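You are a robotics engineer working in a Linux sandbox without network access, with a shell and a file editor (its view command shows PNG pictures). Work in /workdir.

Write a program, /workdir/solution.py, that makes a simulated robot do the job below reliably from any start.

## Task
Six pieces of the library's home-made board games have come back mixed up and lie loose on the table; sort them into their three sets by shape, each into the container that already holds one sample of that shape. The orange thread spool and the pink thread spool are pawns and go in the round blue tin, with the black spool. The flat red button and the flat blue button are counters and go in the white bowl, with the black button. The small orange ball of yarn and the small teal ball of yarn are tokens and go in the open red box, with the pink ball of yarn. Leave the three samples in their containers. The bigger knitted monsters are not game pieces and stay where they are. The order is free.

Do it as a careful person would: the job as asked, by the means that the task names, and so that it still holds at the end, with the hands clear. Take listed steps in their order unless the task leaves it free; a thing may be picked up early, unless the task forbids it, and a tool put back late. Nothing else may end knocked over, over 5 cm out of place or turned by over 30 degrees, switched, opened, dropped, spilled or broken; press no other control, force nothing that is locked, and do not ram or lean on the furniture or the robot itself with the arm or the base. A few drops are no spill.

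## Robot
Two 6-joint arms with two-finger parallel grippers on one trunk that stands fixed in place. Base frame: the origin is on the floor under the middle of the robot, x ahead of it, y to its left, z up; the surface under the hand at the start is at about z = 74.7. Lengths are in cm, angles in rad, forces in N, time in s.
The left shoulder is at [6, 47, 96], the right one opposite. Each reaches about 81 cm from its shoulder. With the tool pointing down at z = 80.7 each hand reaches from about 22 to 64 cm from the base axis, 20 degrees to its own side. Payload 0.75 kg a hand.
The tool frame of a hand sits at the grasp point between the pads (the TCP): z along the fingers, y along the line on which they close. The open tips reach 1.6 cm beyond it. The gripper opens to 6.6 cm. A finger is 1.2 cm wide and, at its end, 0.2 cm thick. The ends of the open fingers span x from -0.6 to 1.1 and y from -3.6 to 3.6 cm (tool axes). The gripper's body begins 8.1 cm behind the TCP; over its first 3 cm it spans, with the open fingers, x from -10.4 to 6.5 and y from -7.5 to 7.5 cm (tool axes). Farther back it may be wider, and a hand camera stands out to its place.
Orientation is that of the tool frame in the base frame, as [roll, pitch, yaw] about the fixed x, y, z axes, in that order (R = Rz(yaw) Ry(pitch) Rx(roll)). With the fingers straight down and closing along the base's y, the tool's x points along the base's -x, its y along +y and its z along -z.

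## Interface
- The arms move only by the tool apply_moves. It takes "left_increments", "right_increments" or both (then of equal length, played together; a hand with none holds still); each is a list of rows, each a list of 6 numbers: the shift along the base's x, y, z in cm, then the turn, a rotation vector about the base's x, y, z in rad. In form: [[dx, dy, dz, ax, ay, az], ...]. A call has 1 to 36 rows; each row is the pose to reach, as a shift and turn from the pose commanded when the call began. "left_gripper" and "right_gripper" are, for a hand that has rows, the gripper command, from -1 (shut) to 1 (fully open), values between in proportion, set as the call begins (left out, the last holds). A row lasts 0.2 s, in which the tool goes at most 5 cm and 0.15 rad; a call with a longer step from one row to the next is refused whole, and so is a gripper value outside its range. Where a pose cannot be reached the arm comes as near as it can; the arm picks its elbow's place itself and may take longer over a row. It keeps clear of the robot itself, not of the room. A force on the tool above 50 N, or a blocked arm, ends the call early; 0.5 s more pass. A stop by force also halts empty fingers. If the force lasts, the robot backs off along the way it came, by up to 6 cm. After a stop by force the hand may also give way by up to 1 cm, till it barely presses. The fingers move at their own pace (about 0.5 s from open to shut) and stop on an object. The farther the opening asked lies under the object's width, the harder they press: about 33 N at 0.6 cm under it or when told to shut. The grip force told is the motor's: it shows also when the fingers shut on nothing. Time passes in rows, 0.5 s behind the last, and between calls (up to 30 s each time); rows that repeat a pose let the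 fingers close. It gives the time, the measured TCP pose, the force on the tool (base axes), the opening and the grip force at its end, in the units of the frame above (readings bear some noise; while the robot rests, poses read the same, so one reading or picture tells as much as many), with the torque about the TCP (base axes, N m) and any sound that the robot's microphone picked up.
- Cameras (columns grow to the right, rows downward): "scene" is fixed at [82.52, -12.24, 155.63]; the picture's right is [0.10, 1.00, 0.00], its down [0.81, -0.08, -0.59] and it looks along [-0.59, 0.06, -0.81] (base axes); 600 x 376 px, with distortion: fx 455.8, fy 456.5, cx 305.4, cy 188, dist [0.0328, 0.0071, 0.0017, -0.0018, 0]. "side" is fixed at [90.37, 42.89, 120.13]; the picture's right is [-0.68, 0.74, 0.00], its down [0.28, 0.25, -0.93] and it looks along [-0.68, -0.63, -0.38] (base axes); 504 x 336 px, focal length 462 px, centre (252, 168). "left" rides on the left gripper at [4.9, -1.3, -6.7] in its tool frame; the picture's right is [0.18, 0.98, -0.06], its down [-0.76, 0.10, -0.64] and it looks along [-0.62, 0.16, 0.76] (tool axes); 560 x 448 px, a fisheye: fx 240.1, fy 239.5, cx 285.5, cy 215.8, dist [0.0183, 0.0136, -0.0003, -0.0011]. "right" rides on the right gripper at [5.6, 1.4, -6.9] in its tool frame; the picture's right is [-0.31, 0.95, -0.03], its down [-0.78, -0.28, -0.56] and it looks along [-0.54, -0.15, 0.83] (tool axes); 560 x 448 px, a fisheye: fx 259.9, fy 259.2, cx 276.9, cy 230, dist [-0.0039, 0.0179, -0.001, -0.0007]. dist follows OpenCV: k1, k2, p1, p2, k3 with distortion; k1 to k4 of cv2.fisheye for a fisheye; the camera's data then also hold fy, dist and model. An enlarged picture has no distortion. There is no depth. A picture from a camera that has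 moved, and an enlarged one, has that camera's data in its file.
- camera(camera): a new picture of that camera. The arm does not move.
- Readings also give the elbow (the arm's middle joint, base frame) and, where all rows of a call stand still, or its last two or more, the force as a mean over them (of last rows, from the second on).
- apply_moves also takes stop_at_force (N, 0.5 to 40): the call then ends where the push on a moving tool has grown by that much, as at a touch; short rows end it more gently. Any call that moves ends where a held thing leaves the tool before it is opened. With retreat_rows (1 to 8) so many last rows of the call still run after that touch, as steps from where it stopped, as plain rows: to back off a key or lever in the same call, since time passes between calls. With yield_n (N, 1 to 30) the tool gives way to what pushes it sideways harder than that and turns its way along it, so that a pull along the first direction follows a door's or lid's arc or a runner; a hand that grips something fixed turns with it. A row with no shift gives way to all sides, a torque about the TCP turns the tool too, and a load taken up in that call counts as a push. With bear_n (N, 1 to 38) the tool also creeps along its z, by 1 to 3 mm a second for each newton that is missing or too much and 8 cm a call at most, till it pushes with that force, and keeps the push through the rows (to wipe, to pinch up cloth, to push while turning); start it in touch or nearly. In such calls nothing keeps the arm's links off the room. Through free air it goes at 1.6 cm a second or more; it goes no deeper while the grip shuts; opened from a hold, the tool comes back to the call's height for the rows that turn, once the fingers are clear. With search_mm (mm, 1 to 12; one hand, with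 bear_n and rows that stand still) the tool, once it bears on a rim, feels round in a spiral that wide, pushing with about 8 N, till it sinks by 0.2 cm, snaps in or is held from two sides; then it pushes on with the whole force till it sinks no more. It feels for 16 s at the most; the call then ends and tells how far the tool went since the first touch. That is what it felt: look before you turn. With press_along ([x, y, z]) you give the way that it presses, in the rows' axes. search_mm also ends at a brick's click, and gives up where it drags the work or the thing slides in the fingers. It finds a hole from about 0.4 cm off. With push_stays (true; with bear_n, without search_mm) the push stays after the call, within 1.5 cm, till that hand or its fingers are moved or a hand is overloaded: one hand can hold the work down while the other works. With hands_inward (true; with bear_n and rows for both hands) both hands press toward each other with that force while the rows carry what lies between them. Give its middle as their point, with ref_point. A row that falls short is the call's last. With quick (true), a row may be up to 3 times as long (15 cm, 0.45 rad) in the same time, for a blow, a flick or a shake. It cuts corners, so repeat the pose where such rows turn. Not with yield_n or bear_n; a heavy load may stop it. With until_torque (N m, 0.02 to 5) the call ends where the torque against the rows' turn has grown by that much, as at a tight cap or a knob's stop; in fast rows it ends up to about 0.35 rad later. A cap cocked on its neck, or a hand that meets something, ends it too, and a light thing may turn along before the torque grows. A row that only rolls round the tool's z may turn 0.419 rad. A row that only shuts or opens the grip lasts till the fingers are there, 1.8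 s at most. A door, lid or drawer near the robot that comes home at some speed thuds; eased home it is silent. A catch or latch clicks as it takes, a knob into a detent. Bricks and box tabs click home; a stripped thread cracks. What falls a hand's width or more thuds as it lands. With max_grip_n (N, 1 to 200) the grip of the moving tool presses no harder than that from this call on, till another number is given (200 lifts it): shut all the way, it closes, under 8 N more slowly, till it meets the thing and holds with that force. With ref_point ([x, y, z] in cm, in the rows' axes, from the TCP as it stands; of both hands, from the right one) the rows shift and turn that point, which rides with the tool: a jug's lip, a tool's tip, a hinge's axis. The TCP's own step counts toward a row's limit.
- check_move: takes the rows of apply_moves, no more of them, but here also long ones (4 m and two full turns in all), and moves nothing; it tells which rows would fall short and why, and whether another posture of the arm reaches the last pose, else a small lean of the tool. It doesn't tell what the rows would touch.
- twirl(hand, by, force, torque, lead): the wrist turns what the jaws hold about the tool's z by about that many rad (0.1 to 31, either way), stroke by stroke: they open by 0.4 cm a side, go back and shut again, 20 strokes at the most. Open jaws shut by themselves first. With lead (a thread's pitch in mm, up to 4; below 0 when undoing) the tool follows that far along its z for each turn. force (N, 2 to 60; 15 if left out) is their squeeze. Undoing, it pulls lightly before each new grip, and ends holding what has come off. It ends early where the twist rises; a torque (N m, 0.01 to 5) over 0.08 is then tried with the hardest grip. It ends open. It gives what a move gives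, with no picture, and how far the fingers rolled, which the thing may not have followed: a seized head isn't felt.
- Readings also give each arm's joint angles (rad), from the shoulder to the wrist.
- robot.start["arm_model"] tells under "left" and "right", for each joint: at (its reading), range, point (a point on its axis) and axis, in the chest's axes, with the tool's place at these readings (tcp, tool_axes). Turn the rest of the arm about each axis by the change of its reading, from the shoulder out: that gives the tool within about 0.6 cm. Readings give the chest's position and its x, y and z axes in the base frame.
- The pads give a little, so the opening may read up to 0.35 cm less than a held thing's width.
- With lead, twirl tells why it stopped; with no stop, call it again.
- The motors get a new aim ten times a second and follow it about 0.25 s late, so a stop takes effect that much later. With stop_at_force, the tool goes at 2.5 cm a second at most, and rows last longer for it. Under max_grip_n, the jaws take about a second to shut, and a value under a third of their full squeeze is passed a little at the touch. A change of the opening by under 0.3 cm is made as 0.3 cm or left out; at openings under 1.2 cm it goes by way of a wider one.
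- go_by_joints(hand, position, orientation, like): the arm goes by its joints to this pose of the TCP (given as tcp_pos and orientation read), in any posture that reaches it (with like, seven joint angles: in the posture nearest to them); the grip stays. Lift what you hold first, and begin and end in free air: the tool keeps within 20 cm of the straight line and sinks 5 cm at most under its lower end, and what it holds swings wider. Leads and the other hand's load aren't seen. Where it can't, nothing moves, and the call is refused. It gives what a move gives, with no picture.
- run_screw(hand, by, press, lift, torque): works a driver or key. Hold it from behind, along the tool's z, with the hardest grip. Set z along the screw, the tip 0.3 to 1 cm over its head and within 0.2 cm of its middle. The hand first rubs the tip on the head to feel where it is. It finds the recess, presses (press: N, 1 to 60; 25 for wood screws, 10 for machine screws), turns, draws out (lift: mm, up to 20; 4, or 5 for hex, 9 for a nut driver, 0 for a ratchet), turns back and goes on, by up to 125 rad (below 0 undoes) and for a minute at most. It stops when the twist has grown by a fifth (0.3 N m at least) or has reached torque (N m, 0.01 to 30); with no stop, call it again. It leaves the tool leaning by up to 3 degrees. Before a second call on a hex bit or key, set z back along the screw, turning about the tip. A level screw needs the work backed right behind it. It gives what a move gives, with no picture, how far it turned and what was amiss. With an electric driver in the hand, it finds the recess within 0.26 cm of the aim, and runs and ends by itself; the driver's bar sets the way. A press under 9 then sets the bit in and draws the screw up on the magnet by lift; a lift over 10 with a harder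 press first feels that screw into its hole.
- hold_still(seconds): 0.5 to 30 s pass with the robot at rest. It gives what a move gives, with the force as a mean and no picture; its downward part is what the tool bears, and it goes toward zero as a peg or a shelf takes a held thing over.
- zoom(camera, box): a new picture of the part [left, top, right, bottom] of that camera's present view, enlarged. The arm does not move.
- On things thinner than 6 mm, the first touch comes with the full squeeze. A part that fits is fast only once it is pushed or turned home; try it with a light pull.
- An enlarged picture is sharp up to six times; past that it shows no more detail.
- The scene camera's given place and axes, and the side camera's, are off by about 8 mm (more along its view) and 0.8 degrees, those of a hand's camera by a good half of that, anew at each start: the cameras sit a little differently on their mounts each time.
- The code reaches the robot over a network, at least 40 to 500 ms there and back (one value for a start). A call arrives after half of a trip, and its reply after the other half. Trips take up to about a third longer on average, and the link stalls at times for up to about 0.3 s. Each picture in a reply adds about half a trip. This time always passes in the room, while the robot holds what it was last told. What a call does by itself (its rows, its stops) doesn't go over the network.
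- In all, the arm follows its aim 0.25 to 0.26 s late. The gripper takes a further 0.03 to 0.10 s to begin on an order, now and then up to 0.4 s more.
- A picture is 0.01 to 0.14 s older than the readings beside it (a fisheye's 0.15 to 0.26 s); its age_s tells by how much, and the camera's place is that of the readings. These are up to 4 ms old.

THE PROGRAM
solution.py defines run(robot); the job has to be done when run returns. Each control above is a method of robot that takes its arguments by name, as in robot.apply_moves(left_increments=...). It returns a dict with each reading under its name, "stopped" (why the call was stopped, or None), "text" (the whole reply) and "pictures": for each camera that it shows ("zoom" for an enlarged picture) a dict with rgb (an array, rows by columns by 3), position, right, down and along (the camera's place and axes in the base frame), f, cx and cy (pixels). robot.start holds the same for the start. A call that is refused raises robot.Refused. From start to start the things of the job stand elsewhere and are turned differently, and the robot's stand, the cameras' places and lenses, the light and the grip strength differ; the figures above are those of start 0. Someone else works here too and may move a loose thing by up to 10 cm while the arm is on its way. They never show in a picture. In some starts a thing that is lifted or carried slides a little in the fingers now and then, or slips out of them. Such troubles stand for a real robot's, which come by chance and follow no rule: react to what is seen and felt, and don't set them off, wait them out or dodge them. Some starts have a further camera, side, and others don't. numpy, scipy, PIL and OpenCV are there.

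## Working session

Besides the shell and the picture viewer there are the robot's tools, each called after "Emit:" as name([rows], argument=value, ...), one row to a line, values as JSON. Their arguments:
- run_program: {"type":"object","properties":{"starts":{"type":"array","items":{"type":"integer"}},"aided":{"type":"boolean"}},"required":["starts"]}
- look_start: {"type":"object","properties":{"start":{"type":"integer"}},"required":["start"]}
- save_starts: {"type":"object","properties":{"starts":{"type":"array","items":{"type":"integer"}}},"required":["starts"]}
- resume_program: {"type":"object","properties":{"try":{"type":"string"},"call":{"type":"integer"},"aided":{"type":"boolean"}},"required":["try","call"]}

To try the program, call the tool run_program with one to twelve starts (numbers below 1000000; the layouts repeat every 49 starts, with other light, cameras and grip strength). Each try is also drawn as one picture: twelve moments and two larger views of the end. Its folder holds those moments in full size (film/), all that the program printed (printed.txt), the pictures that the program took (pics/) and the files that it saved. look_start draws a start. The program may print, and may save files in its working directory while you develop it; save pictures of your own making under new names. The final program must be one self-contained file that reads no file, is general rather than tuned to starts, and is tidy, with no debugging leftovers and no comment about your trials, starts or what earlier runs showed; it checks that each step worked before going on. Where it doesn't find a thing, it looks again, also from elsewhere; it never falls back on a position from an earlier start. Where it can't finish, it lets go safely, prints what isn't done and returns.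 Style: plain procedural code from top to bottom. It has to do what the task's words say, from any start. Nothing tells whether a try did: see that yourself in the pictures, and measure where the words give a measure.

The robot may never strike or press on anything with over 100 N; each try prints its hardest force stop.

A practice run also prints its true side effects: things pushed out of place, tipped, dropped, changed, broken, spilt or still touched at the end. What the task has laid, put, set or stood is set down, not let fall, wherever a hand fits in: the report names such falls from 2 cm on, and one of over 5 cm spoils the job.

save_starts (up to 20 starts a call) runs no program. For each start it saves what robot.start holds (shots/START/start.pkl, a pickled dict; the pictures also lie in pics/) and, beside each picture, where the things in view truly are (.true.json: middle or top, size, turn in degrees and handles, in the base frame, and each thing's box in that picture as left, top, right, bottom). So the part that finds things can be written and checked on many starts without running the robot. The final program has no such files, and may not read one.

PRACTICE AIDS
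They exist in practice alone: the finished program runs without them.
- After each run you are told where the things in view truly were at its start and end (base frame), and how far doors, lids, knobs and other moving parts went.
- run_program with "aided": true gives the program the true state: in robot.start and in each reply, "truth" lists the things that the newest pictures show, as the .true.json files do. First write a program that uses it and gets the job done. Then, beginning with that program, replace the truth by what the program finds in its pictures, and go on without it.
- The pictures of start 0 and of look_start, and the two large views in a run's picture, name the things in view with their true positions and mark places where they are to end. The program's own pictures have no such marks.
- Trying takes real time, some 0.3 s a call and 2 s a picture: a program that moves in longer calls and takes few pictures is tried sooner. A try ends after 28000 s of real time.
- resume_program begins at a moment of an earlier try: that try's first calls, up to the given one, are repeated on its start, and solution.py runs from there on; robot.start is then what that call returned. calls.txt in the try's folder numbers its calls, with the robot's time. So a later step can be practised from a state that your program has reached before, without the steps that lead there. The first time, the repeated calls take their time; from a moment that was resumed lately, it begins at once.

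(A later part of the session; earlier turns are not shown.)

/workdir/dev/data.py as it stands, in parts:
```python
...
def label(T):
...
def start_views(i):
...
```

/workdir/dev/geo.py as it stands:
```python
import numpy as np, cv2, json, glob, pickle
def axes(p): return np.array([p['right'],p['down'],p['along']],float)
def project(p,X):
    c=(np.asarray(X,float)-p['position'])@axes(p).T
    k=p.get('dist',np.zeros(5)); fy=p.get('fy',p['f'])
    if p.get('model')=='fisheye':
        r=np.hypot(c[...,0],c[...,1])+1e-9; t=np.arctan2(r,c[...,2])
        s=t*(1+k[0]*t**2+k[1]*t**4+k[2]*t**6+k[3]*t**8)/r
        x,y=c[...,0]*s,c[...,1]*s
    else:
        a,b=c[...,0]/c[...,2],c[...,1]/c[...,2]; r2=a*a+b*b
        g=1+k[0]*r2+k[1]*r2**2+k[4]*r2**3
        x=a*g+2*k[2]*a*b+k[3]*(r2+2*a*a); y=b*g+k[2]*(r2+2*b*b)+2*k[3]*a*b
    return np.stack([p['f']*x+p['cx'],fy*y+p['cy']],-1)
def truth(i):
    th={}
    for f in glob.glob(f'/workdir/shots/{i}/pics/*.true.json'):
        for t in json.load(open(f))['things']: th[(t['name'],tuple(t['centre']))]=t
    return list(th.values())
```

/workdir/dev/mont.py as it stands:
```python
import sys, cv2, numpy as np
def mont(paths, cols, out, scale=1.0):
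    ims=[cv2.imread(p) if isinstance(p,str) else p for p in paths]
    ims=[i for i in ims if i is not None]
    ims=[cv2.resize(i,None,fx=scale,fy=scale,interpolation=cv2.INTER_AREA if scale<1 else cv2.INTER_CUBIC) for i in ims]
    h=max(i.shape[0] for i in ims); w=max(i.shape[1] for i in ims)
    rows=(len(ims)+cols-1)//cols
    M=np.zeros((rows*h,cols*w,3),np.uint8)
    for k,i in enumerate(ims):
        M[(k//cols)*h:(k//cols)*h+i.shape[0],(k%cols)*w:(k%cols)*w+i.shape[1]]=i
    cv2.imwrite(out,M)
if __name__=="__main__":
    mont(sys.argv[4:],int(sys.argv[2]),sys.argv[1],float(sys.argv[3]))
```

View /workdir/dev/m1.png

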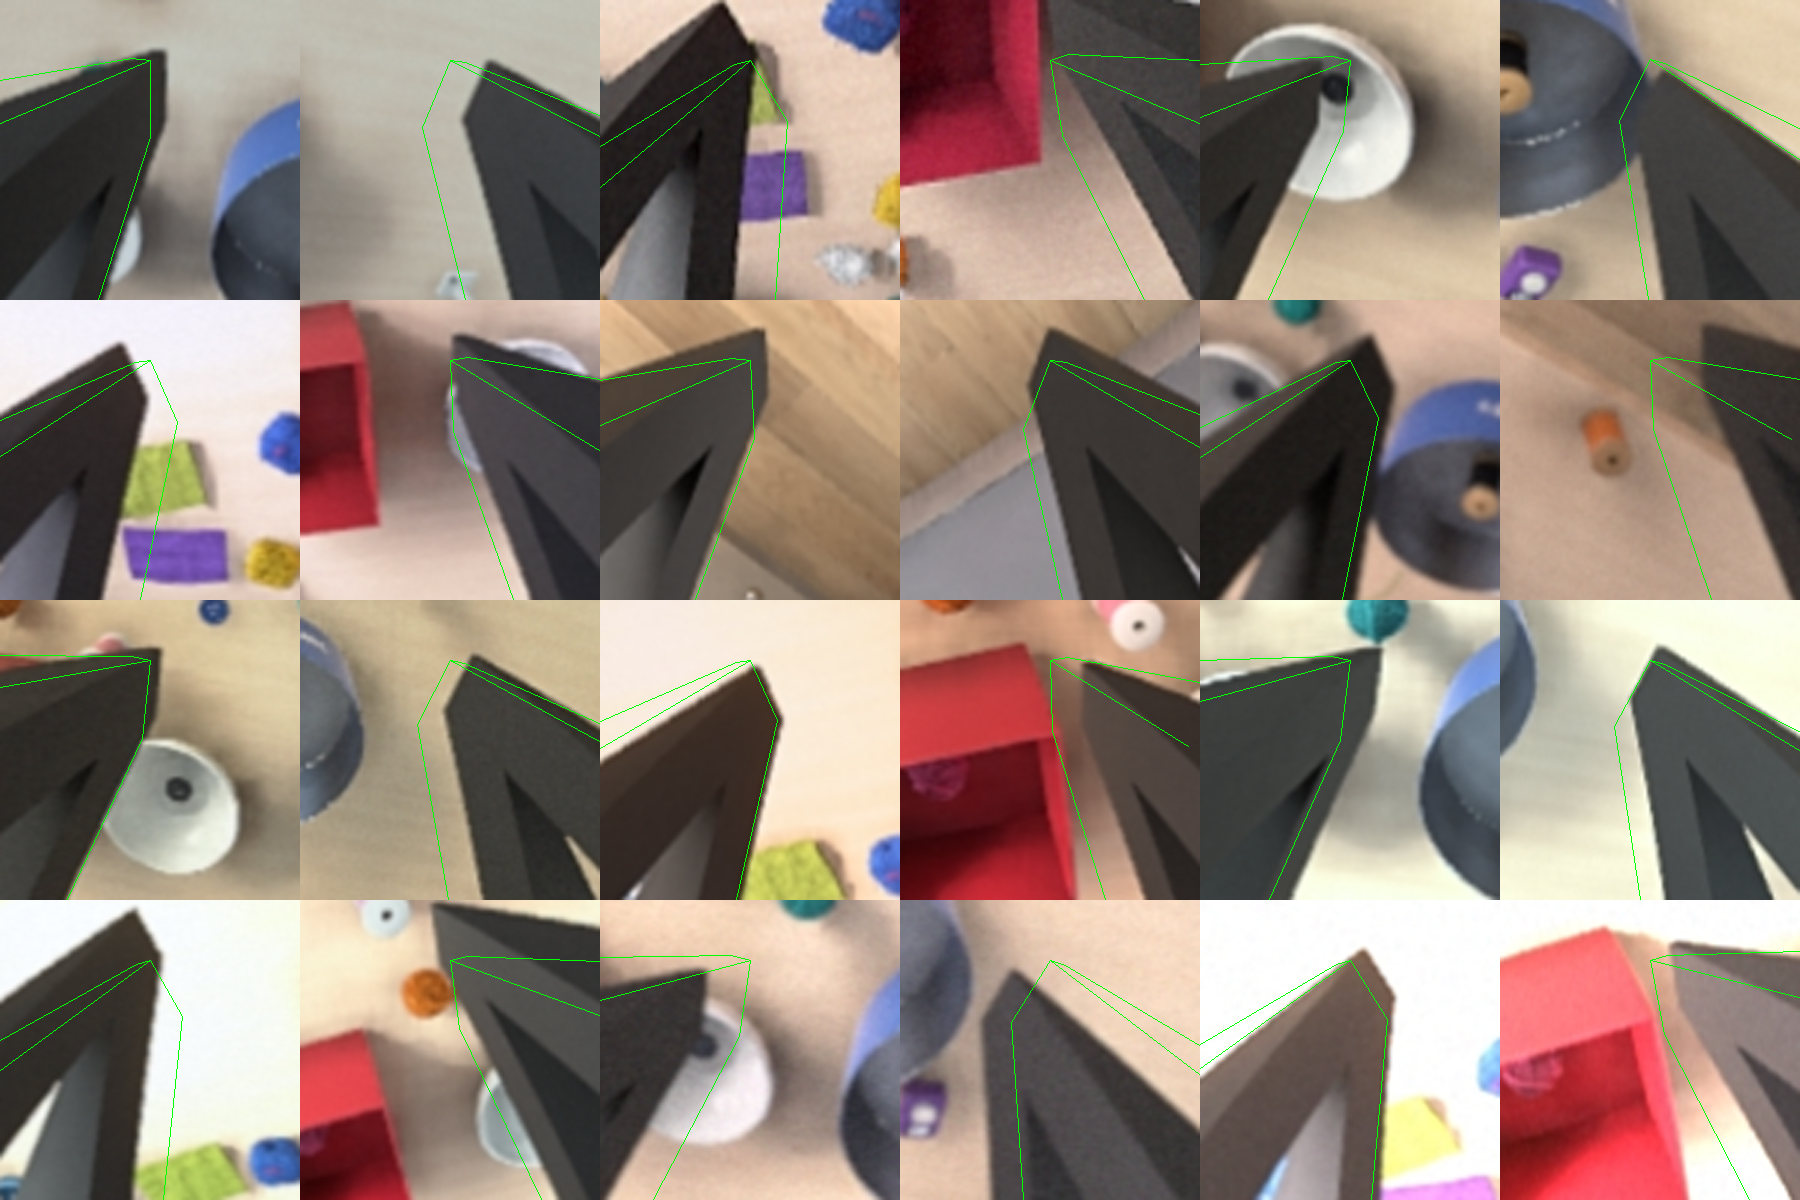

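```bash
cd /workdir; mkdir -p parts; cat > parts/a_head.py <<'E'
"""Sort six loose game pieces by shape into the containers that hold their samples.

The hand cameras survey the table, which also calibrates the arms. Each piece is then
picked under visual control and set down in its container. A piece that no one arm can
both fetch and deliver is first set down where both arms reach. Units: cm, rad, N.
"""
import cv2
import numpy as np
from scipy import ndimage
from scipy.optimize import least_squares
from scipy.spatial.transform import Rotation

PIECES = ("orange spool", "pink spool", "orange ball", "teal ball", "red button", "blue button")
HOME = {"spool": "tin", "ball": "box", "button": "bowl"}
SAMPLE = {"tin": "black spool", "box": "pink ball", "bowl": "black button"}
RADIUS = {"spool": 1.45, "ball": 1.58, "button": 1.08}
HEIGHT = {"spool": 4.3, "ball": 2.9, "button": 0.35}
THREAD_RADIUS = 1.22
# Containers: range of the half width, and height over half width.
CONTAINERS = {"box": (5.8, 7.0, 1.48), "tin": (7.0, 8.8, 0.865), "bowl": (4.8, 5.6, 0.815)}
TABLE_GUESS = 75.0
# Hue range (degrees) and saturation range, in a picture balanced to TABLE_TINT.
COLOURS = {"red": (-20, 13, 0.47, 1), "pink": (-55, 4, 0.17, 0.62), "orange": (13, 45, 0.55, 1),
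           "teal": (145, 202, 0.35, 1), "blue": (204, 248, 0.28, 1)}
TABLE_TINT = np.array([1.12, 1.0, 0.88])

OPEN = 6.6
TIP = 1.6
# Sections of a finger in tool axes: z, half width in x, inner and outer y beyond the opening.
FINGER = np.array([[TIP, 0.55, 0.0, 0.2], [-2.5, 2.0, 0.4, 2.3], [-4.8, 2.85, 0.6, 2.8],
                   [-6.0, 2.0, 0.7, 2.8], [-7.2, 2.0, 0.7, 2.8]])
UP = np.array([0.0, 0.0, 1.0])


# ---------------------------------------------------------------- geometry

def unit(vector):
    return vector / (np.linalg.norm(vector) + 1e-9)


def heading(angle):
    """Horizontal unit vector(s) at the given angle(s)."""
    return np.stack([np.cos(angle), np.sin(angle), np.zeros_like(angle)], -1)


def circle(count):
    return heading(np.arange(count) * 2 * np.pi / count)


def turn(rotvec):
    return Rotation.from_rotvec(rotvec).as_matrix()


def flat_distance(a, b):
    return np.linalg.norm((np.asarray(a) - b)[..., :2], axis=-1)


def grid(centre, half, step):
    """Square of points around centre, at its height; axis 0 runs along x, axis 1 along y."""
    ticks = np.arange(-round(half / step), round(half / step) + 1) * step
    x, y = np.meshgrid(ticks, ticks, indexing="ij")
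    return centre + np.stack([x, y, np.zeros_like(x)], -1)


def shape_of(name):
    return name.split()[1]


def finger_points(width, side):
    """Points on the surface of one finger, in tool axes."""
    points = []
    for z in np.linspace(TIP, FINGER[-1, 0], 12):
        half, inner, outer = (np.interp(-z, -FINGER[:, 0], FINGER[:, i]) for i in (1, 2, 3))
        points += [[x, side * (width / 2 + y), z] for x in (-half, 0, half) for y in (inner, outer)]
    return np.array(points)


E
cat > parts/b_cam.py <<'E'
# ---------------------------------------------------------------- pictures

def project(view, points):
    """Pixels at which base frame points appear."""
    x, y, z = np.moveaxis((points - view["pos"]) @ view["axes"].T, -1, 0)
    k = view["dist"]
    if view["fisheye"]:
        off_axis = np.hypot(x, y) + 1e-9
        angle = np.minimum(np.arctan2(off_axis, z), 1.7)
        scale = angle * np.polyval([k[3], k[2], k[1], k[0], 1], angle ** 2) / off_axis
        u, v = x * scale, y * scale
    else:
        x, y = np.clip([x, y] / np.maximum(z, 0.01), -1.5, 1.5)
        r2 = x * x + y * y
        scale = np.polyval([k[4], k[1], k[0], 1], r2)
        u = x * scale + 2 * k[2] * x * y + k[3] * (r2 + 2 * x * x)
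        v = y * scale + 2 * k[3] * x * y + k[2] * (r2 + 2 * y * y)
    return np.stack([u, v], -1) * view["focal"] + view["centre"]


def on_plane(view, pixel, height):
    """Point at the given height that a pixel shows, or None for a ray that hardly descends."""
    (fx, fy), (cx, cy) = view["focal"], view["centre"]
    matrix = np.array([[fx, 0, cx], [0, fy, cy], [0, 0, 1]])
    undistort = cv2.fisheye.undistortPoints if view["fisheye"] else cv2.undistortPoints
    x, y = undistort(np.array([[pixel]], float), matrix, view["dist"])[0, 0]
    ray = unit(np.array([x, y, 1]) @ view["axes"])
    return view["pos"] + ray * (height - view["pos"][2]) / ray[2] if ray[2] < -0.33 else None


def sample(image, pixels):
    """Values of a float image at a 2-D array of pixels; zero outside it."""
    return cv2.remap(image, pixels.astype(np.float32), None, cv2.INTER_LINEAR)


def make_view(picture):
    return {"rgb": cv2.GaussianBlur(picture["rgb"].astype(np.float32) / 255, (0, 0), 0.7),
            "pos": np.array(picture["position"], float),
            "axes": np.array([picture["right"], picture["down"], picture["along"]], float),
            "focal": np.array([picture["f"], picture.get("fy", picture["f"])]),
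            "centre": np.array([picture["cx"], picture["cy"]]) - 0.5,
            "dist": np.array(picture.get("dist", np.zeros(5)), float),
            "fisheye": picture.get("model") == "fisheye"}


def fit_mount(views, mount):
    """Shift a hand camera's place (tool axes) so that the fingertips' outline fits its pictures."""
    def contrast(view, shifts):
        brightness = np.log(cv2.GaussianBlur(view["rgb"].max(2), (0, 0), 1.0) + 0.15)
        lens = {**view, **mount}
        total = 0
        for side in (-1, 1):
            corners = [[[x * half, side * (view["width"] / 2 + y), z] for x, y in
                        ((1, outer), (1, inner), (-1, inner))] for z, half, inner, outer in FINGER[:2]]
            tip, root = np.array(corners)
            middle = project(lens, (tip.mean(0) + root.mean(0)) / 2)
            for a, b in ((tip[1], tip[2]), (tip[0], (tip[0] + root[0]) / 2), (tip[2], (tip[2] + root[2]) / 2)):
                pixels = project(lens, np.linspace(a, b, 8)[1:-1] - shifts[:, None])
                first, last = project(lens, np.array([a, b]))
                normal = unit((last - first)[::-1] * [1, -1])
                normal *= 1.5 * np.sign(normal @ (first - middle))
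                step = sample(brightness, pixels + normal) - sample(brightness, pixels - normal)
                total = total + np.tanh(2 * step).sum(1)
        return total

    cube = np.mgrid[-10:11, -10:11, -10:11].reshape(3, -1).T
    shift = np.zeros(3)
    for spacing in (0.14, 0.025):
        shifts = shift + cube * spacing
        shift = shifts[np.argmax(sum(contrast(view, shifts) for view in views))]
    return {"pos": mount["pos"] + shift, "axes": mount["axes"]}


def mask_view(view, mount=None, held=None):
    """Add to a view where it shows the room ("clear") and a mask for each colour."""
    rows, columns = view["rgb"].shape[:2]
    clear = np.ones((rows, columns), np.uint8)
    if mount:
        y, x = np.indices((rows, columns))
        clear[np.hypot(x - view["centre"][0], y - view["centre"][1]) > 0.475 * columns] = 0
        parts = [finger_points(view["width"], side) for side in (-1, 1)]
        for part in parts + ([] if held is None else [held]):
            outline = cv2.convexHull(project({**view, **mount}, part).astype(np.int32))
            cv2.fillConvexPoly(clear, outline, 0)
    clear = cv2.erode(clear, np.ones((5, 5)), borderValue=0)
    pixels = view["rgb"][clear > 0][::5]
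    value = pixels.max(1)
    plain = (value < 0.98) & (pixels.min(1) > 0.55 * value) & (pixels[:, 0] > pixels[:, 2])
    plain &= value > 0.7 * np.percentile(value, 80)
    tint = np.median(pixels[plain], 0) if plain.sum() > 200 else TABLE_TINT
    gain = np.clip(TABLE_TINT * tint.mean() / tint, 0.88, 1.12).astype(np.float32)
    hue, saturation, value = cv2.split(cv2.cvtColor(view["rgb"] * gain, cv2.COLOR_RGB2HSV))
    hue = (hue + 90) % 360 - 90
    view.update(clear=clear.astype(np.float32), hue=hue, saturation=saturation, value=value)
    for colour, (low, high, pale, strong) in COLOURS.items():
        mask = (hue > low) & (hue <= high) & (saturation > pale) & (saturation <= strong) & (value > 0.07)
        view[colour] = mask.astype(np.float32)
    view["grey"] = ((saturation < 0.13) | ((hue > 180) & (hue < 260) & (saturation < 0.4))).astype(np.float32)
    view["black"] = (value < 0.25).astype(np.float32)


E
cat > parts/c_find.py <<'E'
# ---------------------------------------------------------------- finding things

def coverage(view, mask, inner, outer):
    """For rows of points, how well the mask fills the inner ones and spares the outer ones."""
    shares = []
    for points in (inner, outer):
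        pixels = project(view, points)
        clear = sample(view["clear"], pixels)
        shares.append((sample(mask, pixels) * clear).sum(1) / np.maximum(clear.sum(1), 0.6 * clear.shape[1]))
    return shares[0] - shares[1]


def outline(shape, sight, axis=None):
    """Silhouette of a button, a ball or a lying spool's thread, from its middle."""
    ring = circle(24)
    if shape == "button":
        return ring * (RADIUS[shape] + 0.03)
    if shape == "ball":
        across = unit(np.cross(sight, UP))
        return RADIUS[shape] * (ring[:, :1] * across + 0.95 * ring[:, 1:2] * np.cross(sight, across))
    square = ring / np.abs(ring).max(1, keepdims=True)
    along = heading(axis)
    return 1.75 * square[:, :1] * along + THREAD_RADIUS * square[:, 1:2] * unit(np.cross(sight, along))


def fit_outline(view, mask, edge, seed, half=0.9):
    """Slide a silhouette about a seed; returns the best place and its score."""
    places = grid(seed, half, half / 8).reshape(-1, 1, 3)
    inner = np.concatenate([edge * 0.88, edge * 0.72, edge[::2] * 0.45])
    scores = coverage(view, mask, places + inner, places + np.concatenate([edge * 1.14, edge * 1.3]))
    weights = np.maximum(scores - scores.max() + 0.08, 0)
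    return weights @ places[:, 0] / weights.sum(), scores.max()


def blob_seeds(view, mask, height, radius):
    """Places, at the given height, of blobs of roughly the given radius."""
    _, _, stats, centres = cv2.connectedComponentsWithStats(mask.astype(np.uint8))
    seeds = []
    for area, pixel in zip(stats[1:, cv2.CC_STAT_AREA], centres[1:]):
        place = on_plane(view, pixel, height) if area > 15 else None
        if place is not None:
            expected = np.pi * (radius * view["focal"][0] / np.linalg.norm(place - view["pos"])) ** 2
            if 0.2 < area / expected < 3:
                seeds.append(place)
    return seeds


def find_blobs(view, name, floor):
    """Sightings of a button, a ball or a lying spool that rests at the given height."""
    colour, shape = name.split()
    mask = cv2.morphologyEx(view[colour], cv2.MORPH_CLOSE, np.ones((3, 3)))
    if shape == "button":
        mask = ndimage.binary_fill_holes(mask).astype(np.float32)
    mask = cv2.morphologyEx(mask, cv2.MORPH_OPEN, np.ones((3, 3)))
    middle = RADIUS[shape] if shape == "spool" else HEIGHT[shape] / 2
    found = []
    for seed in blob_seeds(view, mask, floor + middle, RADIUS[shape]):
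        axes = np.arange(12) * np.pi / 12 if shape == "spool" else [None]
        fits = [(*fit_outline(view, mask, outline(shape, unit(seed - view["pos"]), axis), seed), axis)
                for axis in axes]
        place, score, axis = max(fits, key=lambda fit: fit[1])
        found.append({"name": name, "pos": place, "mark": place, "axis": axis, "score": score})
    return found


def dark_dots(view, centre, half, dot, ring):
    """Round dark spots in the plane of centre that have an even, lighter ring about them."""
    step = dot / 3
    points = grid(centre, half, step)
    pixels = project(view, points)
    value = cv2.GaussianBlur(sample(view["value"], pixels), (0, 0), 1.3)
    size = int(ring / step) + 1
    kernel = cv2.circle(np.zeros((2 * size + 1, 2 * size + 1), np.uint8), (size, size), size, 1)
    darkest, lightest = cv2.erode(value, kernel), cv2.dilate(value, kernel)
    clear = cv2.erode(sample(view["clear"], pixels), kernel) > 0.5
    smooth = cv2.GaussianBlur(value, (0, 0), 1.8)
    lowest = smooth == cv2.erode(smooth, np.ones((7, 7)))
    return points[clear & lowest & (value < 0.85 * darkest) & (darkest > 0.65 * lightest) & (darkest > 0.12)]


def find_standing_spools(view, floor, centre, half):
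    """Sightings of upright spools: the hole in the top, with coloured thread under it."""
    found = []
    heights = HEIGHT["spool"] + np.linspace(-0.6, 0.8, 15)
    for hole in dark_dots(view, np.append(centre[:2], floor + HEIGHT["spool"]), half, 0.35, 0.75):
        ray = (hole - view["pos"]) / (view["pos"][2] - hole[2])
        slope = np.hypot(*ray[:2])
        hidden = 0.55 + 0.3 / max(slope, 0.01)
        if not 0.13 < slope < 2.2:
            continue
        facing = np.arctan2(-ray[1], -ray[0])
        side = THREAD_RADIUS * heading(facing + np.linspace(-0.9, 0.9, 7))
        beside = (RADIUS["spool"] + 0.4) * heading(facing + np.array([-1.5, 1.5]))
        inner, outer, tops = [], [], []
        for height in heights:
            top = view["pos"] + ray * (view["pos"][2] - floor - height)
            depths = np.linspace(hidden, height - 0.55, 6)[:, None, None] * UP
            foot = (side - np.array([height - 0.1, height + 0.2])[:, None, None] * UP).reshape(-1, 3)
            inner.append(top + (side - depths).reshape(-1, 3))
            outer.append(top + np.concatenate([(beside - depths).reshape(-1, 3), foot]))
            tops.append(top)
        flange = np.median(sample(view["saturation"], project(view, hole + 0.85 * circle(12)[None])))
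        for colour, (pale, strong) in (("pink", (-1, 0.26)), ("orange", (0.17, 0.6)), ("black", (0.17, 0.6))):
            if pale < flange < strong:
                scores = coverage(view, view[colour], np.array(inner), np.array(outer))
                best = np.argmax(scores - 0.1 * (heights - HEIGHT["spool"]) ** 2)
                found.append({"name": colour + " spool", "pos": tops[best] - UP * heights[best] / 2,
                              "mark": hole, "axis": None, "score": scores[best]})
    return found


def find_pieces(view, floor, centre, half):
    """All plausible sightings of pieces within half of centre, best first."""
    found = [seen for seen in find_standing_spools(view, floor, centre, half) if seen["score"] > 0.45]
    spools = [project(view, seen["pos"] + np.outer([-1.5, 0, 1.5], UP)) for seen in found]
    blobs = [seen for name in PIECES for seen in find_blobs(view, name, floor)
             if seen["score"] > 0.55 and flat_distance(seen["pos"], centre) < 1.2 * half]
    for seen in sorted(blobs, key=lambda seen: -seen["score"] + 0.08 * (seen["axis"] is not None)):
        pixel = project(view, seen["pos"])
        apart = 1.2 * view["focal"][0] / np.linalg.norm(seen["pos"] - view["pos"])
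        if all(np.linalg.norm(taken - pixel, axis=-1).min() > apart for taken in spools):
            spools.append(pixel[None])
            found.append(seen)
    return sorted(found, key=lambda seen: -seen["score"])


def rim(kind, size, yaw):
    """Points of a container's rim from its middle, and their outward directions as angles."""
    angles = (np.arange(160) + 0.5) * 2 * np.pi / 160
    if kind != "box":
        return size * heading(angles), angles
    normals = np.round(angles / (np.pi / 2)) * np.pi / 2
    return size * heading(angles + yaw) / np.cos(angles - normals)[:, None], normals + yaw


def edge_field(views, points, step):
    """Edges that the views show in a horizontal plane, as strength and doubled direction."""
    field, seen = 0j, 0
    for view in views:
        pixels = project(view, points)
        steep = flat_distance(points, view["pos"]) < 1.8 * (view["pos"][2] - points[0, 0, 2])
        clear = cv2.erode(sample(view["clear"], pixels), np.ones((3, 3))) * steep
        along_x, along_y = np.gradient(np.log(sample(view["rgb"], pixels) + 0.1), step, axis=(0, 1))
        edges = ((along_x + 1j * along_y) ** 2).sum(2)
        field = field + clear * edges / (np.abs(edges) + 0.15)
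        seen = seen + clear
    return field, seen


def find_container(views, kind, table, centre, half, step, sizes=None, yaws=None):
    """Best fit of a container's rim, with the right colour inside it, within half of centre."""
    low, high, ratio = CONTAINERS[kind]
    if sizes is None:
        sizes = np.arange(low, high + 0.01, step * 0.7)
    if yaws is None:
        yaws = np.arange(0, np.pi / 2, step / 5) if kind == "box" else [0.0]
    margin = int(1.45 * high / step) + 2
    inside = (slice(margin, -margin),) * 2
    best = {"score": -1}
    for size in sizes:
        points = grid(np.append(centre[:2], table + size * ratio), half + margin * step, step)
        field, seen = edge_field(views, points, step)
        tinted, shown = 0, 1e-3
        for view in views:
            pixels = project(view, points)
            clear = sample(view["clear"], pixels)
            tinted = tinted + sample(view["red" if kind == "box" else "grey"], pixels) * clear
            shown = shown + clear
        window = (int(1.4 * size / step) | 1,) * 2
        colour = (cv2.blur(tinted, window) / cv2.blur(shown, window))[inside]
        layers = [cv2.GaussianBlur(layer.astype(np.float32), (0, 0), 0.8) for layer in (field.real, field.imag, seen)]
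        for yaw in yaws:
            offsets, normals = rim(kind, size, yaw)
            bins = (np.arange(-margin, margin + 2) - 0.5) * step
            sums = [cv2.filter2D(layer, -1, np.histogram2d(*offsets.T[:2], bins, weights=weights)[0])[inside]
                    for layer, weights in zip(layers, (np.cos(2 * normals), np.sin(2 * normals), None))]
            scores = (sums[0] + sums[1]) / (sums[2] + 0.25 * len(normals)) * np.clip(0.2 + 1.3 * colour, 0, 1)
            cell = np.unravel_index(np.argmax(scores), scores.shape)
            if scores[cell] > best["score"]:
                best = {"kind": kind, "pos": np.append(points[inside][cell][:2], table), "size": size,
                        "height": size * ratio, "yaw": yaw, "score": scores[cell]}
    return best


E
cat > dev/build.sh <<'E'
cd /workdir; cat parts/*.py > dev/sol.py
E
sh dev/build.sh
cat > dev/t_start.py <<'E'
import sys,time; sys.path.insert(0,'/workdir/dev')
from data import *
import sol
np.set_printoptions(precision=2,suppress=True,linewidth=200)
SH=[]
for i in range(20):
    T=label(truth(i)); zt=T['box']['foot_top_z'][0]; c0=np.array(T['bowl']['centre'])
    s=pickle.load(open(f'/workdir/shots/{i}/start.pkl','rb'))
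    for c,p in start_views(i).items():
        t0=time.time()
        v=sol.make_view(p); mount=None; o=''
        if c in('left','right'):
            v0=sol.make_view(s['pictures'][c]); P=np.array(s[c+'_tcp_pos']); R=Rot.from_euler('xyz',s[c+'_orientation']).as_matrix()
            m0={'pos':(v0['pos']-P)@R,'axes':v0['axes']@R}; v['width']=s[c+'_width']
            mount=sol.fit_mount([v],m0); SH.append(mount['pos']-m0['pos'])
        sol.mask_view(v,mount)
        F=sol.find_pieces(v,zt,c0,35); used=set()
        for n in sol.PIECES+('black spool',):
            g=[(k,f) for k,f in enumerate(F) if n in T and f['name'].split()[1]==n.split()[1] and sol.flat_distance(f['pos'],np.array(T[n]['centre']))<1.3 and f['axis'] is None]
            if g: used.add(g[0][0]); o+=f" {g[0][1]['score']*100:3.0f}"+('' if g[0][1]['name']==n else '!')
            else: o+='   -'
        o+=' |'
        for k in sol.CONTAINERS:
            b=sol.find_container([v],k,zt,c0,30,0.4); d=sol.flat_distance(b['pos'],np.array(T[k]['centre']))
            o+=f" {k} {b['score']:.2f} {d:.1f}"
        o+=' | '+','.join(f"{f['name'][:1]}{f['name'].split()[1][:2]}{'L' if f['axis'] is not None else ''}{f['score']*100:.0f}" for k,f in enumerate(F) if k not in used)
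        print(f'{i:2d}{c[:2]}',o,flush=True)
print(time.time()-t0,np.mean(SH,0),np.std(SH,0),np.abs(SH).max(0))
E
python3 dev/t_start.py
```

```text
 0sc   91   -  81  95   -   -  49 | box 0.58 0.2 tin 0.42 0.1 bowl 0.42 0.0 | 
 0ri   96   -  99  97  82  75   - | box 0.58 0.2 tin 0.46 0.3 bowl 0.26 30.4 | 
 0le   46  90  96   -  70  63  88 | box 0.29 8.2 tin 0.47 0.1 bowl 0.21 17.3 | pspL65
 0si   94   -  88  82   -   - 100 | box 0.26 15.4 tin 0.41 0.6 bowl 0.41 0.4 | pspL67,oba56
 1sc   96  96  99  97   -  63  65 | box 0.62 0.6 tin 0.45 0.2 bowl 0.43 0.4 | bbu61,oba59
 1ri    -  50 100  99  75  81   - | box 0.58 0.4 tin 0.26 2.3 bowl 0.30 21.7 | 
 1le   79  90  88  98   -   -   - | box 0.51 0.4 tin 0.44 0.2 bowl 0.25 17.8 | 
 1si    -   -   -  80   -   -   - | box 0.03 48.6 tin 0.14 11.5 bowl 0.07 26.9 | oba78,pspL71,oba63,pspL56,ospL55
 2sc    -   -  96  88  80   -   - | box 0.55 0.1 tin 0.53 0.1 bowl 0.46 0.6 | pspL81,ospL79,oba57
 2ri    -  78  97  97  65  65   - | box 0.59 0.1 tin 0.48 0.3 bowl 0.27 20.1 | 
 2le   56  78  95  99  68  82   - | box 0.51 0.5 tin 0.50 0.1 bowl 0.47 0.0 | pspL68
 2si   95  98  75  88   -   - 100 | box 0.40 1.3 tin 0.43 0.3 bowl 0.44 0.4 | pspL70,oba60,pspL55
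 3sc   96   -  96  79   -   -  74 | box 0.60 0.3 tin 0.48 0.5 bowl 0.48 0.6 | ospL56
 3ri    -   -  86   -  71  69   - | box 0.56 0.1 tin 0.28 39.0 bowl 0.34 29.7 | oba56
 3le    -  91  96  91  67  58  69 | box 0.47 0.3 tin 0.52 0.1 bowl 0.41 0.4 | 
 3si   97   -  98  84   -   -   - | box 0.17 17.0 tin 0.48 0.3 bowl 0.37 0.4 | pspL70,oba59,oba56
 4sc   76  62  98  97  73  62   - | box 0.58 0.2 tin 0.53 0.1 bowl 0.43 0.0 | ospL72
 4ri   79   -  93  84  55   -   - | box 0.54 0.7 tin 0.40 0.1 bowl 0.31 0.9 | 
 4si    -   -  97  96   -   -   - | box 0.52 0.4 tin 0.18 10.1 bowl 0.25 1.3 | oba69,oba67,pspL63
 5sc    -  90  86  90  76  58  81 | box 0.50 0.2 tin 0.50 0.1 bowl 0.42 0.4 | ospL81
 5ri    -  94  98  99  75  77   - | box 0.58 0.2 tin 0.37 0.3 bowl 0.21 0.9 | 
 5le   84   -  93  87  62  56   - | box 0.11 33.4 tin 0.46 0.3 bowl 0.41 0.0 | 
 5si    -   -   -  71   -   -   - | box 0.00 31.4 tin 0.00 31.8 bowl 0.00 21.6 | pspL82,pspL63,oba61
 6sc   88  86  96  96  80  66  69 | box 0.54 0.2 tin 0.54 0.2 bowl 0.39 0.4 | 
 6ri   53   -  98  95  68  72   - | box 0.52 0.4 tin 0.25 16.4 bowl 0.29 0.4 | oba61
 6le   52  71  94  92   -  72   - | box 0.47 0.6 tin 0.50 0.2 bowl 0.22 17.2 | 
 6si   93   -  91  95   -  60   - | box 0.07 53.4 tin 0.48 0.4 bowl 0.22 14.7 | pspL71,oba70,oba60
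 7sc   83  89  92  95  62  75  65 | box 0.61 0.1 tin 0.46 0.0 bowl 0.46 0.0 | pspL74,ospL64,oba61
 7ri    -  80  96  99  89  85   - | box 0.56 0.5 tin 0.32 0.4 bowl 0.37 21.3 | ospL85,rbu62
 7le   65  93   -   -  80  75   - | box 0.06 35.0 tin 0.48 0.0 bowl 0.25 17.7 | bbu63
 7si    -   -  96  91   -   -  53 | box 0.11 27.3 tin 0.46 0.8 bowl 0.24 12.4 | oba71,ospL70,pspL70,oba65
 8sc  100  96  95  94   -   -   - | box 0.50 0.8 tin 0.47 0.1 bowl 0.48 0.4 | oba57
 8ri    -  63  98  97  80  78   - | box 0.58 0.2 tin 0.50 0.3 bowl 0.25 0.6 | 
 8le    -  91  97  88  69  82  77 | box 0.31 6.6 tin 0.46 0.1 bowl 0.43 0.0 | pspL72
 8si    - 100 100  89  87  59   - | box 0.44 14.5 tin 0.11 48.8 bowl 0.09 36.4 | osp85,oba80,ospL79,oba55
 9sc   89  80  95  78  72   -  77 | box 0.60 0.1 tin 0.54 0.1 bowl 0.45 0.4 | oba69
 9ri    -  52  95  87  56   -   - | box 0.60 0.3 tin 0.31 0.9 bowl 0.35 0.6 | ospL60,oba57
 9le   85  89  99  96  78  56  79 | box 0.40 0.3 tin 0.42 0.3 bowl 0.35 0.8 | pspL56
 9si    -  93  99  85  71   -   - | box 0.50 0.7 tin 0.15 19.2 bowl 0.32 0.9 | oba79,pspL69,pspL67,osp59
10sc   87  90  97  82  63   -   - | box 0.57 0.1 tin 0.54 0.1 bowl 0.41 0.0 | ospL74
10ri    -  82 100   -  61  60   - | box 0.58 0.1 tin 0.18 16.7 bowl 0.23 0.6 | oba57,ospL55
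10le   73  95  98  96  58  73  78 | box 0.37 0.1 tin 0.49 0.1 bowl 0.24 30.9 | pspL58
10si    -   -  92   -   -   -   - | box 0.02 47.6 tin 0.14 12.1 bowl 0.07 28.4 | pspL66,oba64
11sc   83  86  85  70   -  56   - | box 0.52 0.5 tin 0.48 0.2 bowl 0.47 0.4 | ospL68,bsp64
11ri    -  54  87  83   -  77   - | box 0.52 0.7 tin 0.46 0.2 bowl 0.34 0.4 | pspL56
11si    -  88  98  97  64   -   - | box 0.57 0.4 tin 0.18 17.6 bowl 0.41 1.8 | oba73
12sc   63  89  96  83   -   -  52 | box 0.61 0.1 tin 0.46 0.4 bowl 0.46 0.4 | pspL74,ospL60,rbu56
12ri   81  78  99  99  69  73   - | box 0.56 0.1 tin 0.43 0.4 bowl 0.34 0.0 | pspL65,oba63
12le   59  88  96  97  57  67   - | box 0.32 0.1 tin 0.47 0.2 bowl 0.28 0.6 | 
12si   97  98  97  88   -  71  46 | box 0.16 16.2 tin 0.51 0.4 bowl 0.35 0.4 | oba68,pspL65,oba62
13sc   86  92  98  96   -  55   - | box 0.58 0.3 tin 0.45 0.2 bowl 0.42 0.4 | 
13ri    -  88  97  93  61  69   - | box 0.58 0.1 tin 0.20 16.2 bowl 0.25 0.8 | ospL81
13le   78  85  93  95   -  57  80 | box 0.51 0.3 tin 0.40 0.4 bowl 0.31 0.8 | 
13si   99  92  88  91   -   -   - | box 0.11 24.2 tin 0.47 0.6 bowl 0.27 1.3 | ospL55
14sc   56  84  96  87   -   -  66 | box 0.65 0.4 tin 0.43 5.7 bowl 0.48 0.4 | 
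14ri    -   -  98  95  61!  80!   - | box 0.56 0.4 tin 0.24 5.8 bowl 0.33 30.9 | oba57,ospL57
14le   70  88  97  97  57!  79!   - | box 0.35 0.2 tin 0.52 0.1 bowl 0.28 31.9 | 
14si    -   -  99  96   -  56!   - | box 0.21 15.6 tin 0.05 45.1 bowl 0.05 39.2 | pspL72,pspL67,bbu62,ospL59
15sc   64  87  95  83  80   -  57 | box 0.55 0.4 tin 0.52 0.2 bowl 0.39 0.4 | pspL71
15ri    -   -  98  96   -  62   - | box 0.56 0.5 tin 0.43 0.4 bowl 0.25 0.9 | ospL68,pspL58
15si    -   -  96  84  58   -   - | box 0.30 12.8 tin 0.12 41.7 bowl 0.13 34.3 | pspL81,oba74,ospL72,pspL72,ospL68
16sc    -  71   -  91  73   -   - | box 0.53 0.4 tin 0.54 0.3 bowl 0.40 0.4 | ospL73
16ri    -   -  98  98  86  91   - | box 0.51 0.4 tin 0.36 0.3 bowl 0.35 0.6 | ospL74,pspL67,oba63
16le    -  76  94  88   -  75   - | box 0.42 0.5 tin 0.56 0.1 bowl 0.41 0.4 | 
16si   95  99  93   -   -   -  94 | box 0.24 16.0 tin 0.43 0.3 bowl 0.43 0.4 | bbu63,osp48
17sc   84  90 100  87  72   -   - | box 0.55 0.2 tin 0.49 0.4 bowl 0.42 0.4 | oba62
17ri    -   -  82  99   -  68   - | box 0.53 0.2 tin 0.22 0.2 bowl 0.20 7.1 | 
17le    -  93  96  85  55  58   - | box 0.33 1.7 tin 0.43 0.2 bowl 0.38 0.4 | 
17si   83   -  69  82   -  61   - | box 0.05 39.9 tin 0.38 0.9 bowl 0.25 18.8 | pspL70,oba64,oba63
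18sc   87  82  87!  95!  77   -  53 | box 0.56 0.1 tin 0.52 0.3 bowl 0.42 0.0 | oba70
18ri    -  48  98!  98!   -  68   - | box 0.57 0.1 tin 0.36 1.0 bowl 0.33 22.0 | 
18le   91  91 100!  99!  73  76  89 | box 0.29 7.5 tin 0.50 0.3 bowl 0.39 0.0 | 
18si    -   -  96!  95!  84   -   - | box 0.41 14.4 tin 0.08 53.3 bowl 0.06 25.3 | pspL70
19sc    -   -  88  69   -   -  73 | box 0.64 0.3 tin 0.53 0.3 bowl 0.45 0.4 | pspL64,pspL62,ospL61
19ri    -  87  99  98  67  79   - | box 0.59 0.3 tin 0.30 39.4 bowl 0.30 31.0 | oba74,oba56
19le   83   -  96  88  63  57   - | box 0.15 36.2 tin 0.41 0.1 bowl 0.37 0.0 | 
19si   92   -  72  65   -   -  55 | box 0.07 48.3 tin 0.29 1.7 bowl 0.20 18.4 | pspL65,ospL58,oba57
0.7874186038970947 [-0.24 -0.06  0.04] [0.4  0.33 0.55] [1.07 0.7  1.36]
```

```bash
cd /workdir; cat > dev/t_model.py <<'E'
import sys,time; sys.path.insert(0,'/workdir/dev')
from data import *
import sol
np.set_printoptions(precision=2,suppress=True,linewidth=200)
def joints(model,q):
    R=np.eye(3); t=np.zeros(3); out=[]
    for a,o,q0,qi in zip(model['axis'],model['point'],model['at'],q):
        a=np.array(a);o=np.array(o)
        if not a.any(): continue
        out.append((R@a,R@o+t+[0,0,96]))
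        M=sol.turn(a*(qi-q0)); t=t+R@(o-M@o); R=R@M
    return np.array(out)
for run in sys.argv[1:]:
    L=pickle.load(open(run+'/log.pkl','rb')); st=L[0][2]; T=label(st['truth']); zt=T['box']['foot_top_z'][0]; c0=np.array(T['bowl']['centre'])
    for hand in('right','left'):
        V=[]
        for k,(tag,h,r,_) in enumerate(L):
            if tag!='pic' or h!=hand: continue
            v=sol.make_view(r['pictures'][h]); m=L[k-1][2]; v['P']=np.array(m[h+'_tcp_pos']); v['R']=Rot.from_euler('xyz',m[h+'_orientation']).as_matrix(); v['width']=m[h+'_width']
            v['J']=joints(st['arm_model'][h],m[h+'_joint angles']); V.append(v)
        if not V: continue
        ms=[(v['pos']-v['P'])@v['R'] for v in V]
        m0={'pos':ms[0],'axes':V[0]['axes']@V[0]['R']}
        mount=sol.fit_mount(V,m0); print(run,hand,'mount',mount['pos']-m0['pos'],'single',np.std([sol.fit_mount([v],m0)['pos'] for v in V],0),np.std(ms,0))
        obs=[]; SC={}
        for v in V:
            sol.mask_view(v,mount)
            for f in sol.find_pieces(v,zt,c0,40):
                n=f['name']
                if n in T and f['axis'] is None and sol.flat_distance(f['pos'],np.array(T[n]['centre']))<7 and f['score']>0.6:
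                    X=np.array(T[n]['centre'],float)
                    if 'spool' in n: X[2]=T[n]['foot_top_z'][1]
                    obs.append((v,X,sol.project(v,f['mark']))); SC.setdefault(n,[]).append(int(f['score']*100))
        print(SC)
        for name,n in(('frame',7),('joint',6),('joint+t',9)):
            def cam(v,x):
                if name=='frame':
                    d=v['J'][4,1]-v['J'][1,1]; A=sol.turn(sol.UP*np.arctan2(d[1],d[0]))
                    R=sol.turn(A@x[3:6])@v['R']@sol.turn(sol.UP*x[9]); P=v['P']+A@x[6:9]*20
                else:
                    e=x[3:9]@v['J'][:,0]; P=v['P']+x[3:9]@np.cross(v['J'][:,0],v['P']-v['J'][:,1]); R=sol.turn(e)@v['R']
                    if n==9: P=P+x[9:]*20
                return {**v,'pos':P+R@mount['pos'],'axes':mount['axes']@sol.turn(x[:3]/6).T@R.T}
            s=least_squares(lambda x:np.r_[np.concatenate([sol.project(cam(v,x),X)-u for v,X,u in obs]),x/0.05],np.zeros(3+n),loss='soft_l1')
            r=np.abs(s.fun[:2*len(obs)]); print('  ',name,len(obs),'res %.2f %.2f'%(r.mean(),np.median(r)),np.degrees(s.x[:3]/6),np.degrees(s.x[3:9]) if name!='frame' else (np.degrees(s.x[3:6]),s.x[6:9]*20),s.x[9:]*20)
E
python3 dev/t_model.py runs/004_start*
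```

```text
runs/004_start2 right mount [-0.58  0.    0.58] single [0.43 0.41 0.72] [0.01 0.02 0.01]
{'teal ball': [99, 98, 98, 97, 98, 97, 98, 98, 98, 98], 'orange ball': [96, 93, 89, 97, 93, 96, 93, 91, 95], 'orange spool': [92, 98, 97, 93, 95], 'pink spool': [92, 90, 95, 89, 91, 87, 82, 91, 90], 'red button': [89, 81, 97, 86, 84, 91, 87, 73, 96, 90], 'blue button': [84, 86, 97, 69, 91, 99, 87]}
   frame 50 res 0.64 0.52 [ 0.08  0.36 -0.  ] (array([ 2.94,  1.81, -4.94]), array([-0.41, -0.5 ,  0.27])) [0.48]
   joint 50 res 0.43 0.33 [0.09 0.34 0.02] [-1.29 -0.45  0.08  2.28  1.65  4.35] []
   joint+t 50 res 0.38 0.29 [0.09 0.34 0.03] [-1.09 -0.09  0.46  2.56  1.29  4.44] [ 0.39 -0.07  0.47]
runs/004_start2 left mount [-0.33  0.17  0.96] single [0.37 0.33 0.6 ] [0.01 0.02 0.01]
{'orange ball': [94, 95, 96, 96, 91, 93, 94, 90], 'teal ball': [92, 99, 93, 99, 99, 99, 89, 94, 97, 94], 'pink spool': [85, 96, 81, 79, 94, 72, 85, 83], 'blue button': [78, 93, 84, 96, 91, 90, 83, 92, 88, 77], 'red button': [65], 'orange spool': [63, 77, 74, 66, 67], 'black spool': [84, 84, 81]}
   frame 45 res 0.91 0.52 [-0.1   0.42 -0.22] (array([ 1.58, -6.55, -4.99]), array([ 0.81, -1.72,  0.06])) [-0.66]
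   joint 45 res 0.84 0.57 [-0.08  0.42 -0.16] [ 1.84 -1.96  2.62 -0.47 -6.25 -0.88] []
   joint+t 45 res 0.40 0.28 [-0.12  0.48  0.09] [ 0.27  0.15  0.01 -1.13 -6.13 -1.91] [-2.15 -0.03  0.47]
runs/004_start4 right mount [-0.54 -0.7   0.45] single [0.07 0.02 0.08] [0.01 0.02 0.02]
{'teal ball': [99, 99, 99, 99, 99, 99, 99, 99, 99, 99], 'orange ball': [98, 98, 95, 97, 97, 97, 97, 99, 98, 99], 'pink spool': [85, 78, 77, 75, 70, 84], 'red button': [79, 82, 91, 86, 66, 92, 77], 'blue button': [76, 79, 91, 75, 77, 80, 85, 86, 76], 'orange spool': [83]}
   frame 43 res 0.44 0.39 [-0.25  0.74  0.01] (array([ 1.34,  0.65, -0.82]), array([-0.24,  0.17,  0.21])) [-0.67]
   joint 43 res 0.37 0.31 [-0.26  0.73 -0.01] [-0.18 -0.38  0.06  1.16  0.77 -1.59] []
   joint+t 43 res 0.35 0.28 [-0.26  0.72  0.05] [-0.32 -0.63  0.64  1.18  0.63 -1.76] [ 0.33 -0.02  0.14]
runs/004_start5 right mount [-0.12 -0.37  0.62] single [0.4  0.37 0.66] [0.01 0.02 0.02]
{'teal ball': [99, 99, 99, 98, 99, 99], 'orange ball': [96, 99, 97, 96, 96, 96, 99, 97, 92, 94], 'red button': [90, 94, 99, 94, 97, 98, 85, 88, 99, 89], 'blue button': [83, 88, 97, 95, 89, 83, 95, 97, 96, 85], 'pink spool': [80, 98, 99, 92, 92, 97]}
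   frame 42 res 0.39 0.28 [-0.12  0.94  0.04] (array([ 1.1 , -0.27, -1.82]), array([-0.13,  0.12,  0.29])) [0.43]
   joint 42 res 0.43 0.34 [-0.13  0.91  0.09] [-0.35 -0.48  0.22  1.19  0.1   2.39] []
   joint+t 42 res 0.38 0.29 [-0.11  0.92  0.  ] [-0.58  0.34 -0.19  1.18 -0.21  2.32] [-0.29 -0.04  0.52]
runs/004_start5 left mount [-0.26 -0.22  0.3 ] single [0.36 0.37 0.74] [0.01 0.01 0.02]
{'teal ball': [100, 99, 99, 99, 99, 99, 99, 100, 99, 99], 'orange spool': [95, 81, 93, 90, 97, 88, 96], 'orange ball': [92, 91, 96, 92, 69, 86, 90], 'blue button': [76, 73, 73, 87, 80, 80, 74, 71, 84, 74], 'black spool': [74, 84, 83, 88, 74], 'pink spool': [65, 79, 72, 62, 73, 75, 76]}
   frame 46 res 0.62 0.33 [ 0.14  0.81 -0.04] (array([-5.36, -1.53,  5.65]), array([-0.42, -0.09,  0.43])) [1.54]
   joint 46 res 0.44 0.36 [ 0.26  0.79 -0.34] [-1.59 -1.63  1.66  4.81 -1.33 -1.72] []
   joint+t 46 res 0.29 0.23 [ 0.18  0.84 -0.05] [-1.45 -1.    0.49  4.81 -1.29 -1.38] [-0.37  0.59 -0.09]
```

```bash
cd /workdir; cat > dev/t_mount.py <<'E'
import sys,time; sys.path.insert(0,'/workdir/dev')
from data import *
from mont import mont
import sol
np.set_printoptions(precision=2,suppress=True,linewidth=200)
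L=pickle.load(open('runs/004_start2/log.pkl','rb')); ims=[]
for k,(tag,h,r,_) in enumerate(L):
    if tag!='pic' or h!='right': continue
    v=sol.make_view(r['pictures'][h]); m=L[k-1][2]; P=np.array(m[h+'_tcp_pos']); R=Rot.from_euler('xyz',m[h+'_orientation']).as_matrix(); v['width']=m[h+'_width']
    m0={'pos':(v['pos']-P)@R,'axes':v['axes']@R}; mt=sol.fit_mount([v],m0); print(v['width'],mt['pos']-m0['pos'])
    im=r['pictures'][h]['rgb'][...,::-1].copy()
    for s in(-1,1): cv2.polylines(im,[cv2.convexHull(sol.project({**v,**mt},sol.finger_points(v['width'],s)).astype(np.int32))],True,(0,255,0))
    ims.append(im)
mont(ims[:6],3,'dev/m1.png')
E
python3 dev/t_mount.py
```

```text
6.6 [-0.58  0.    0.58]
6.6 [-0.61  0.    1.05]
6.6 [-0.34  0.28  0.17]
6.6 [-0.5   0.02  0.54]
6.6 [-0.62  0.    0.54]
6.6 [ 0.89  1.42 -1.65]
6.6 [-0.54  0.02  0.56]
6.6 [-0.04  0.59 -0.32]
6.6 [-0.58  0.02  0.96]
6.6 [-0.61  0.02  0.61]
```

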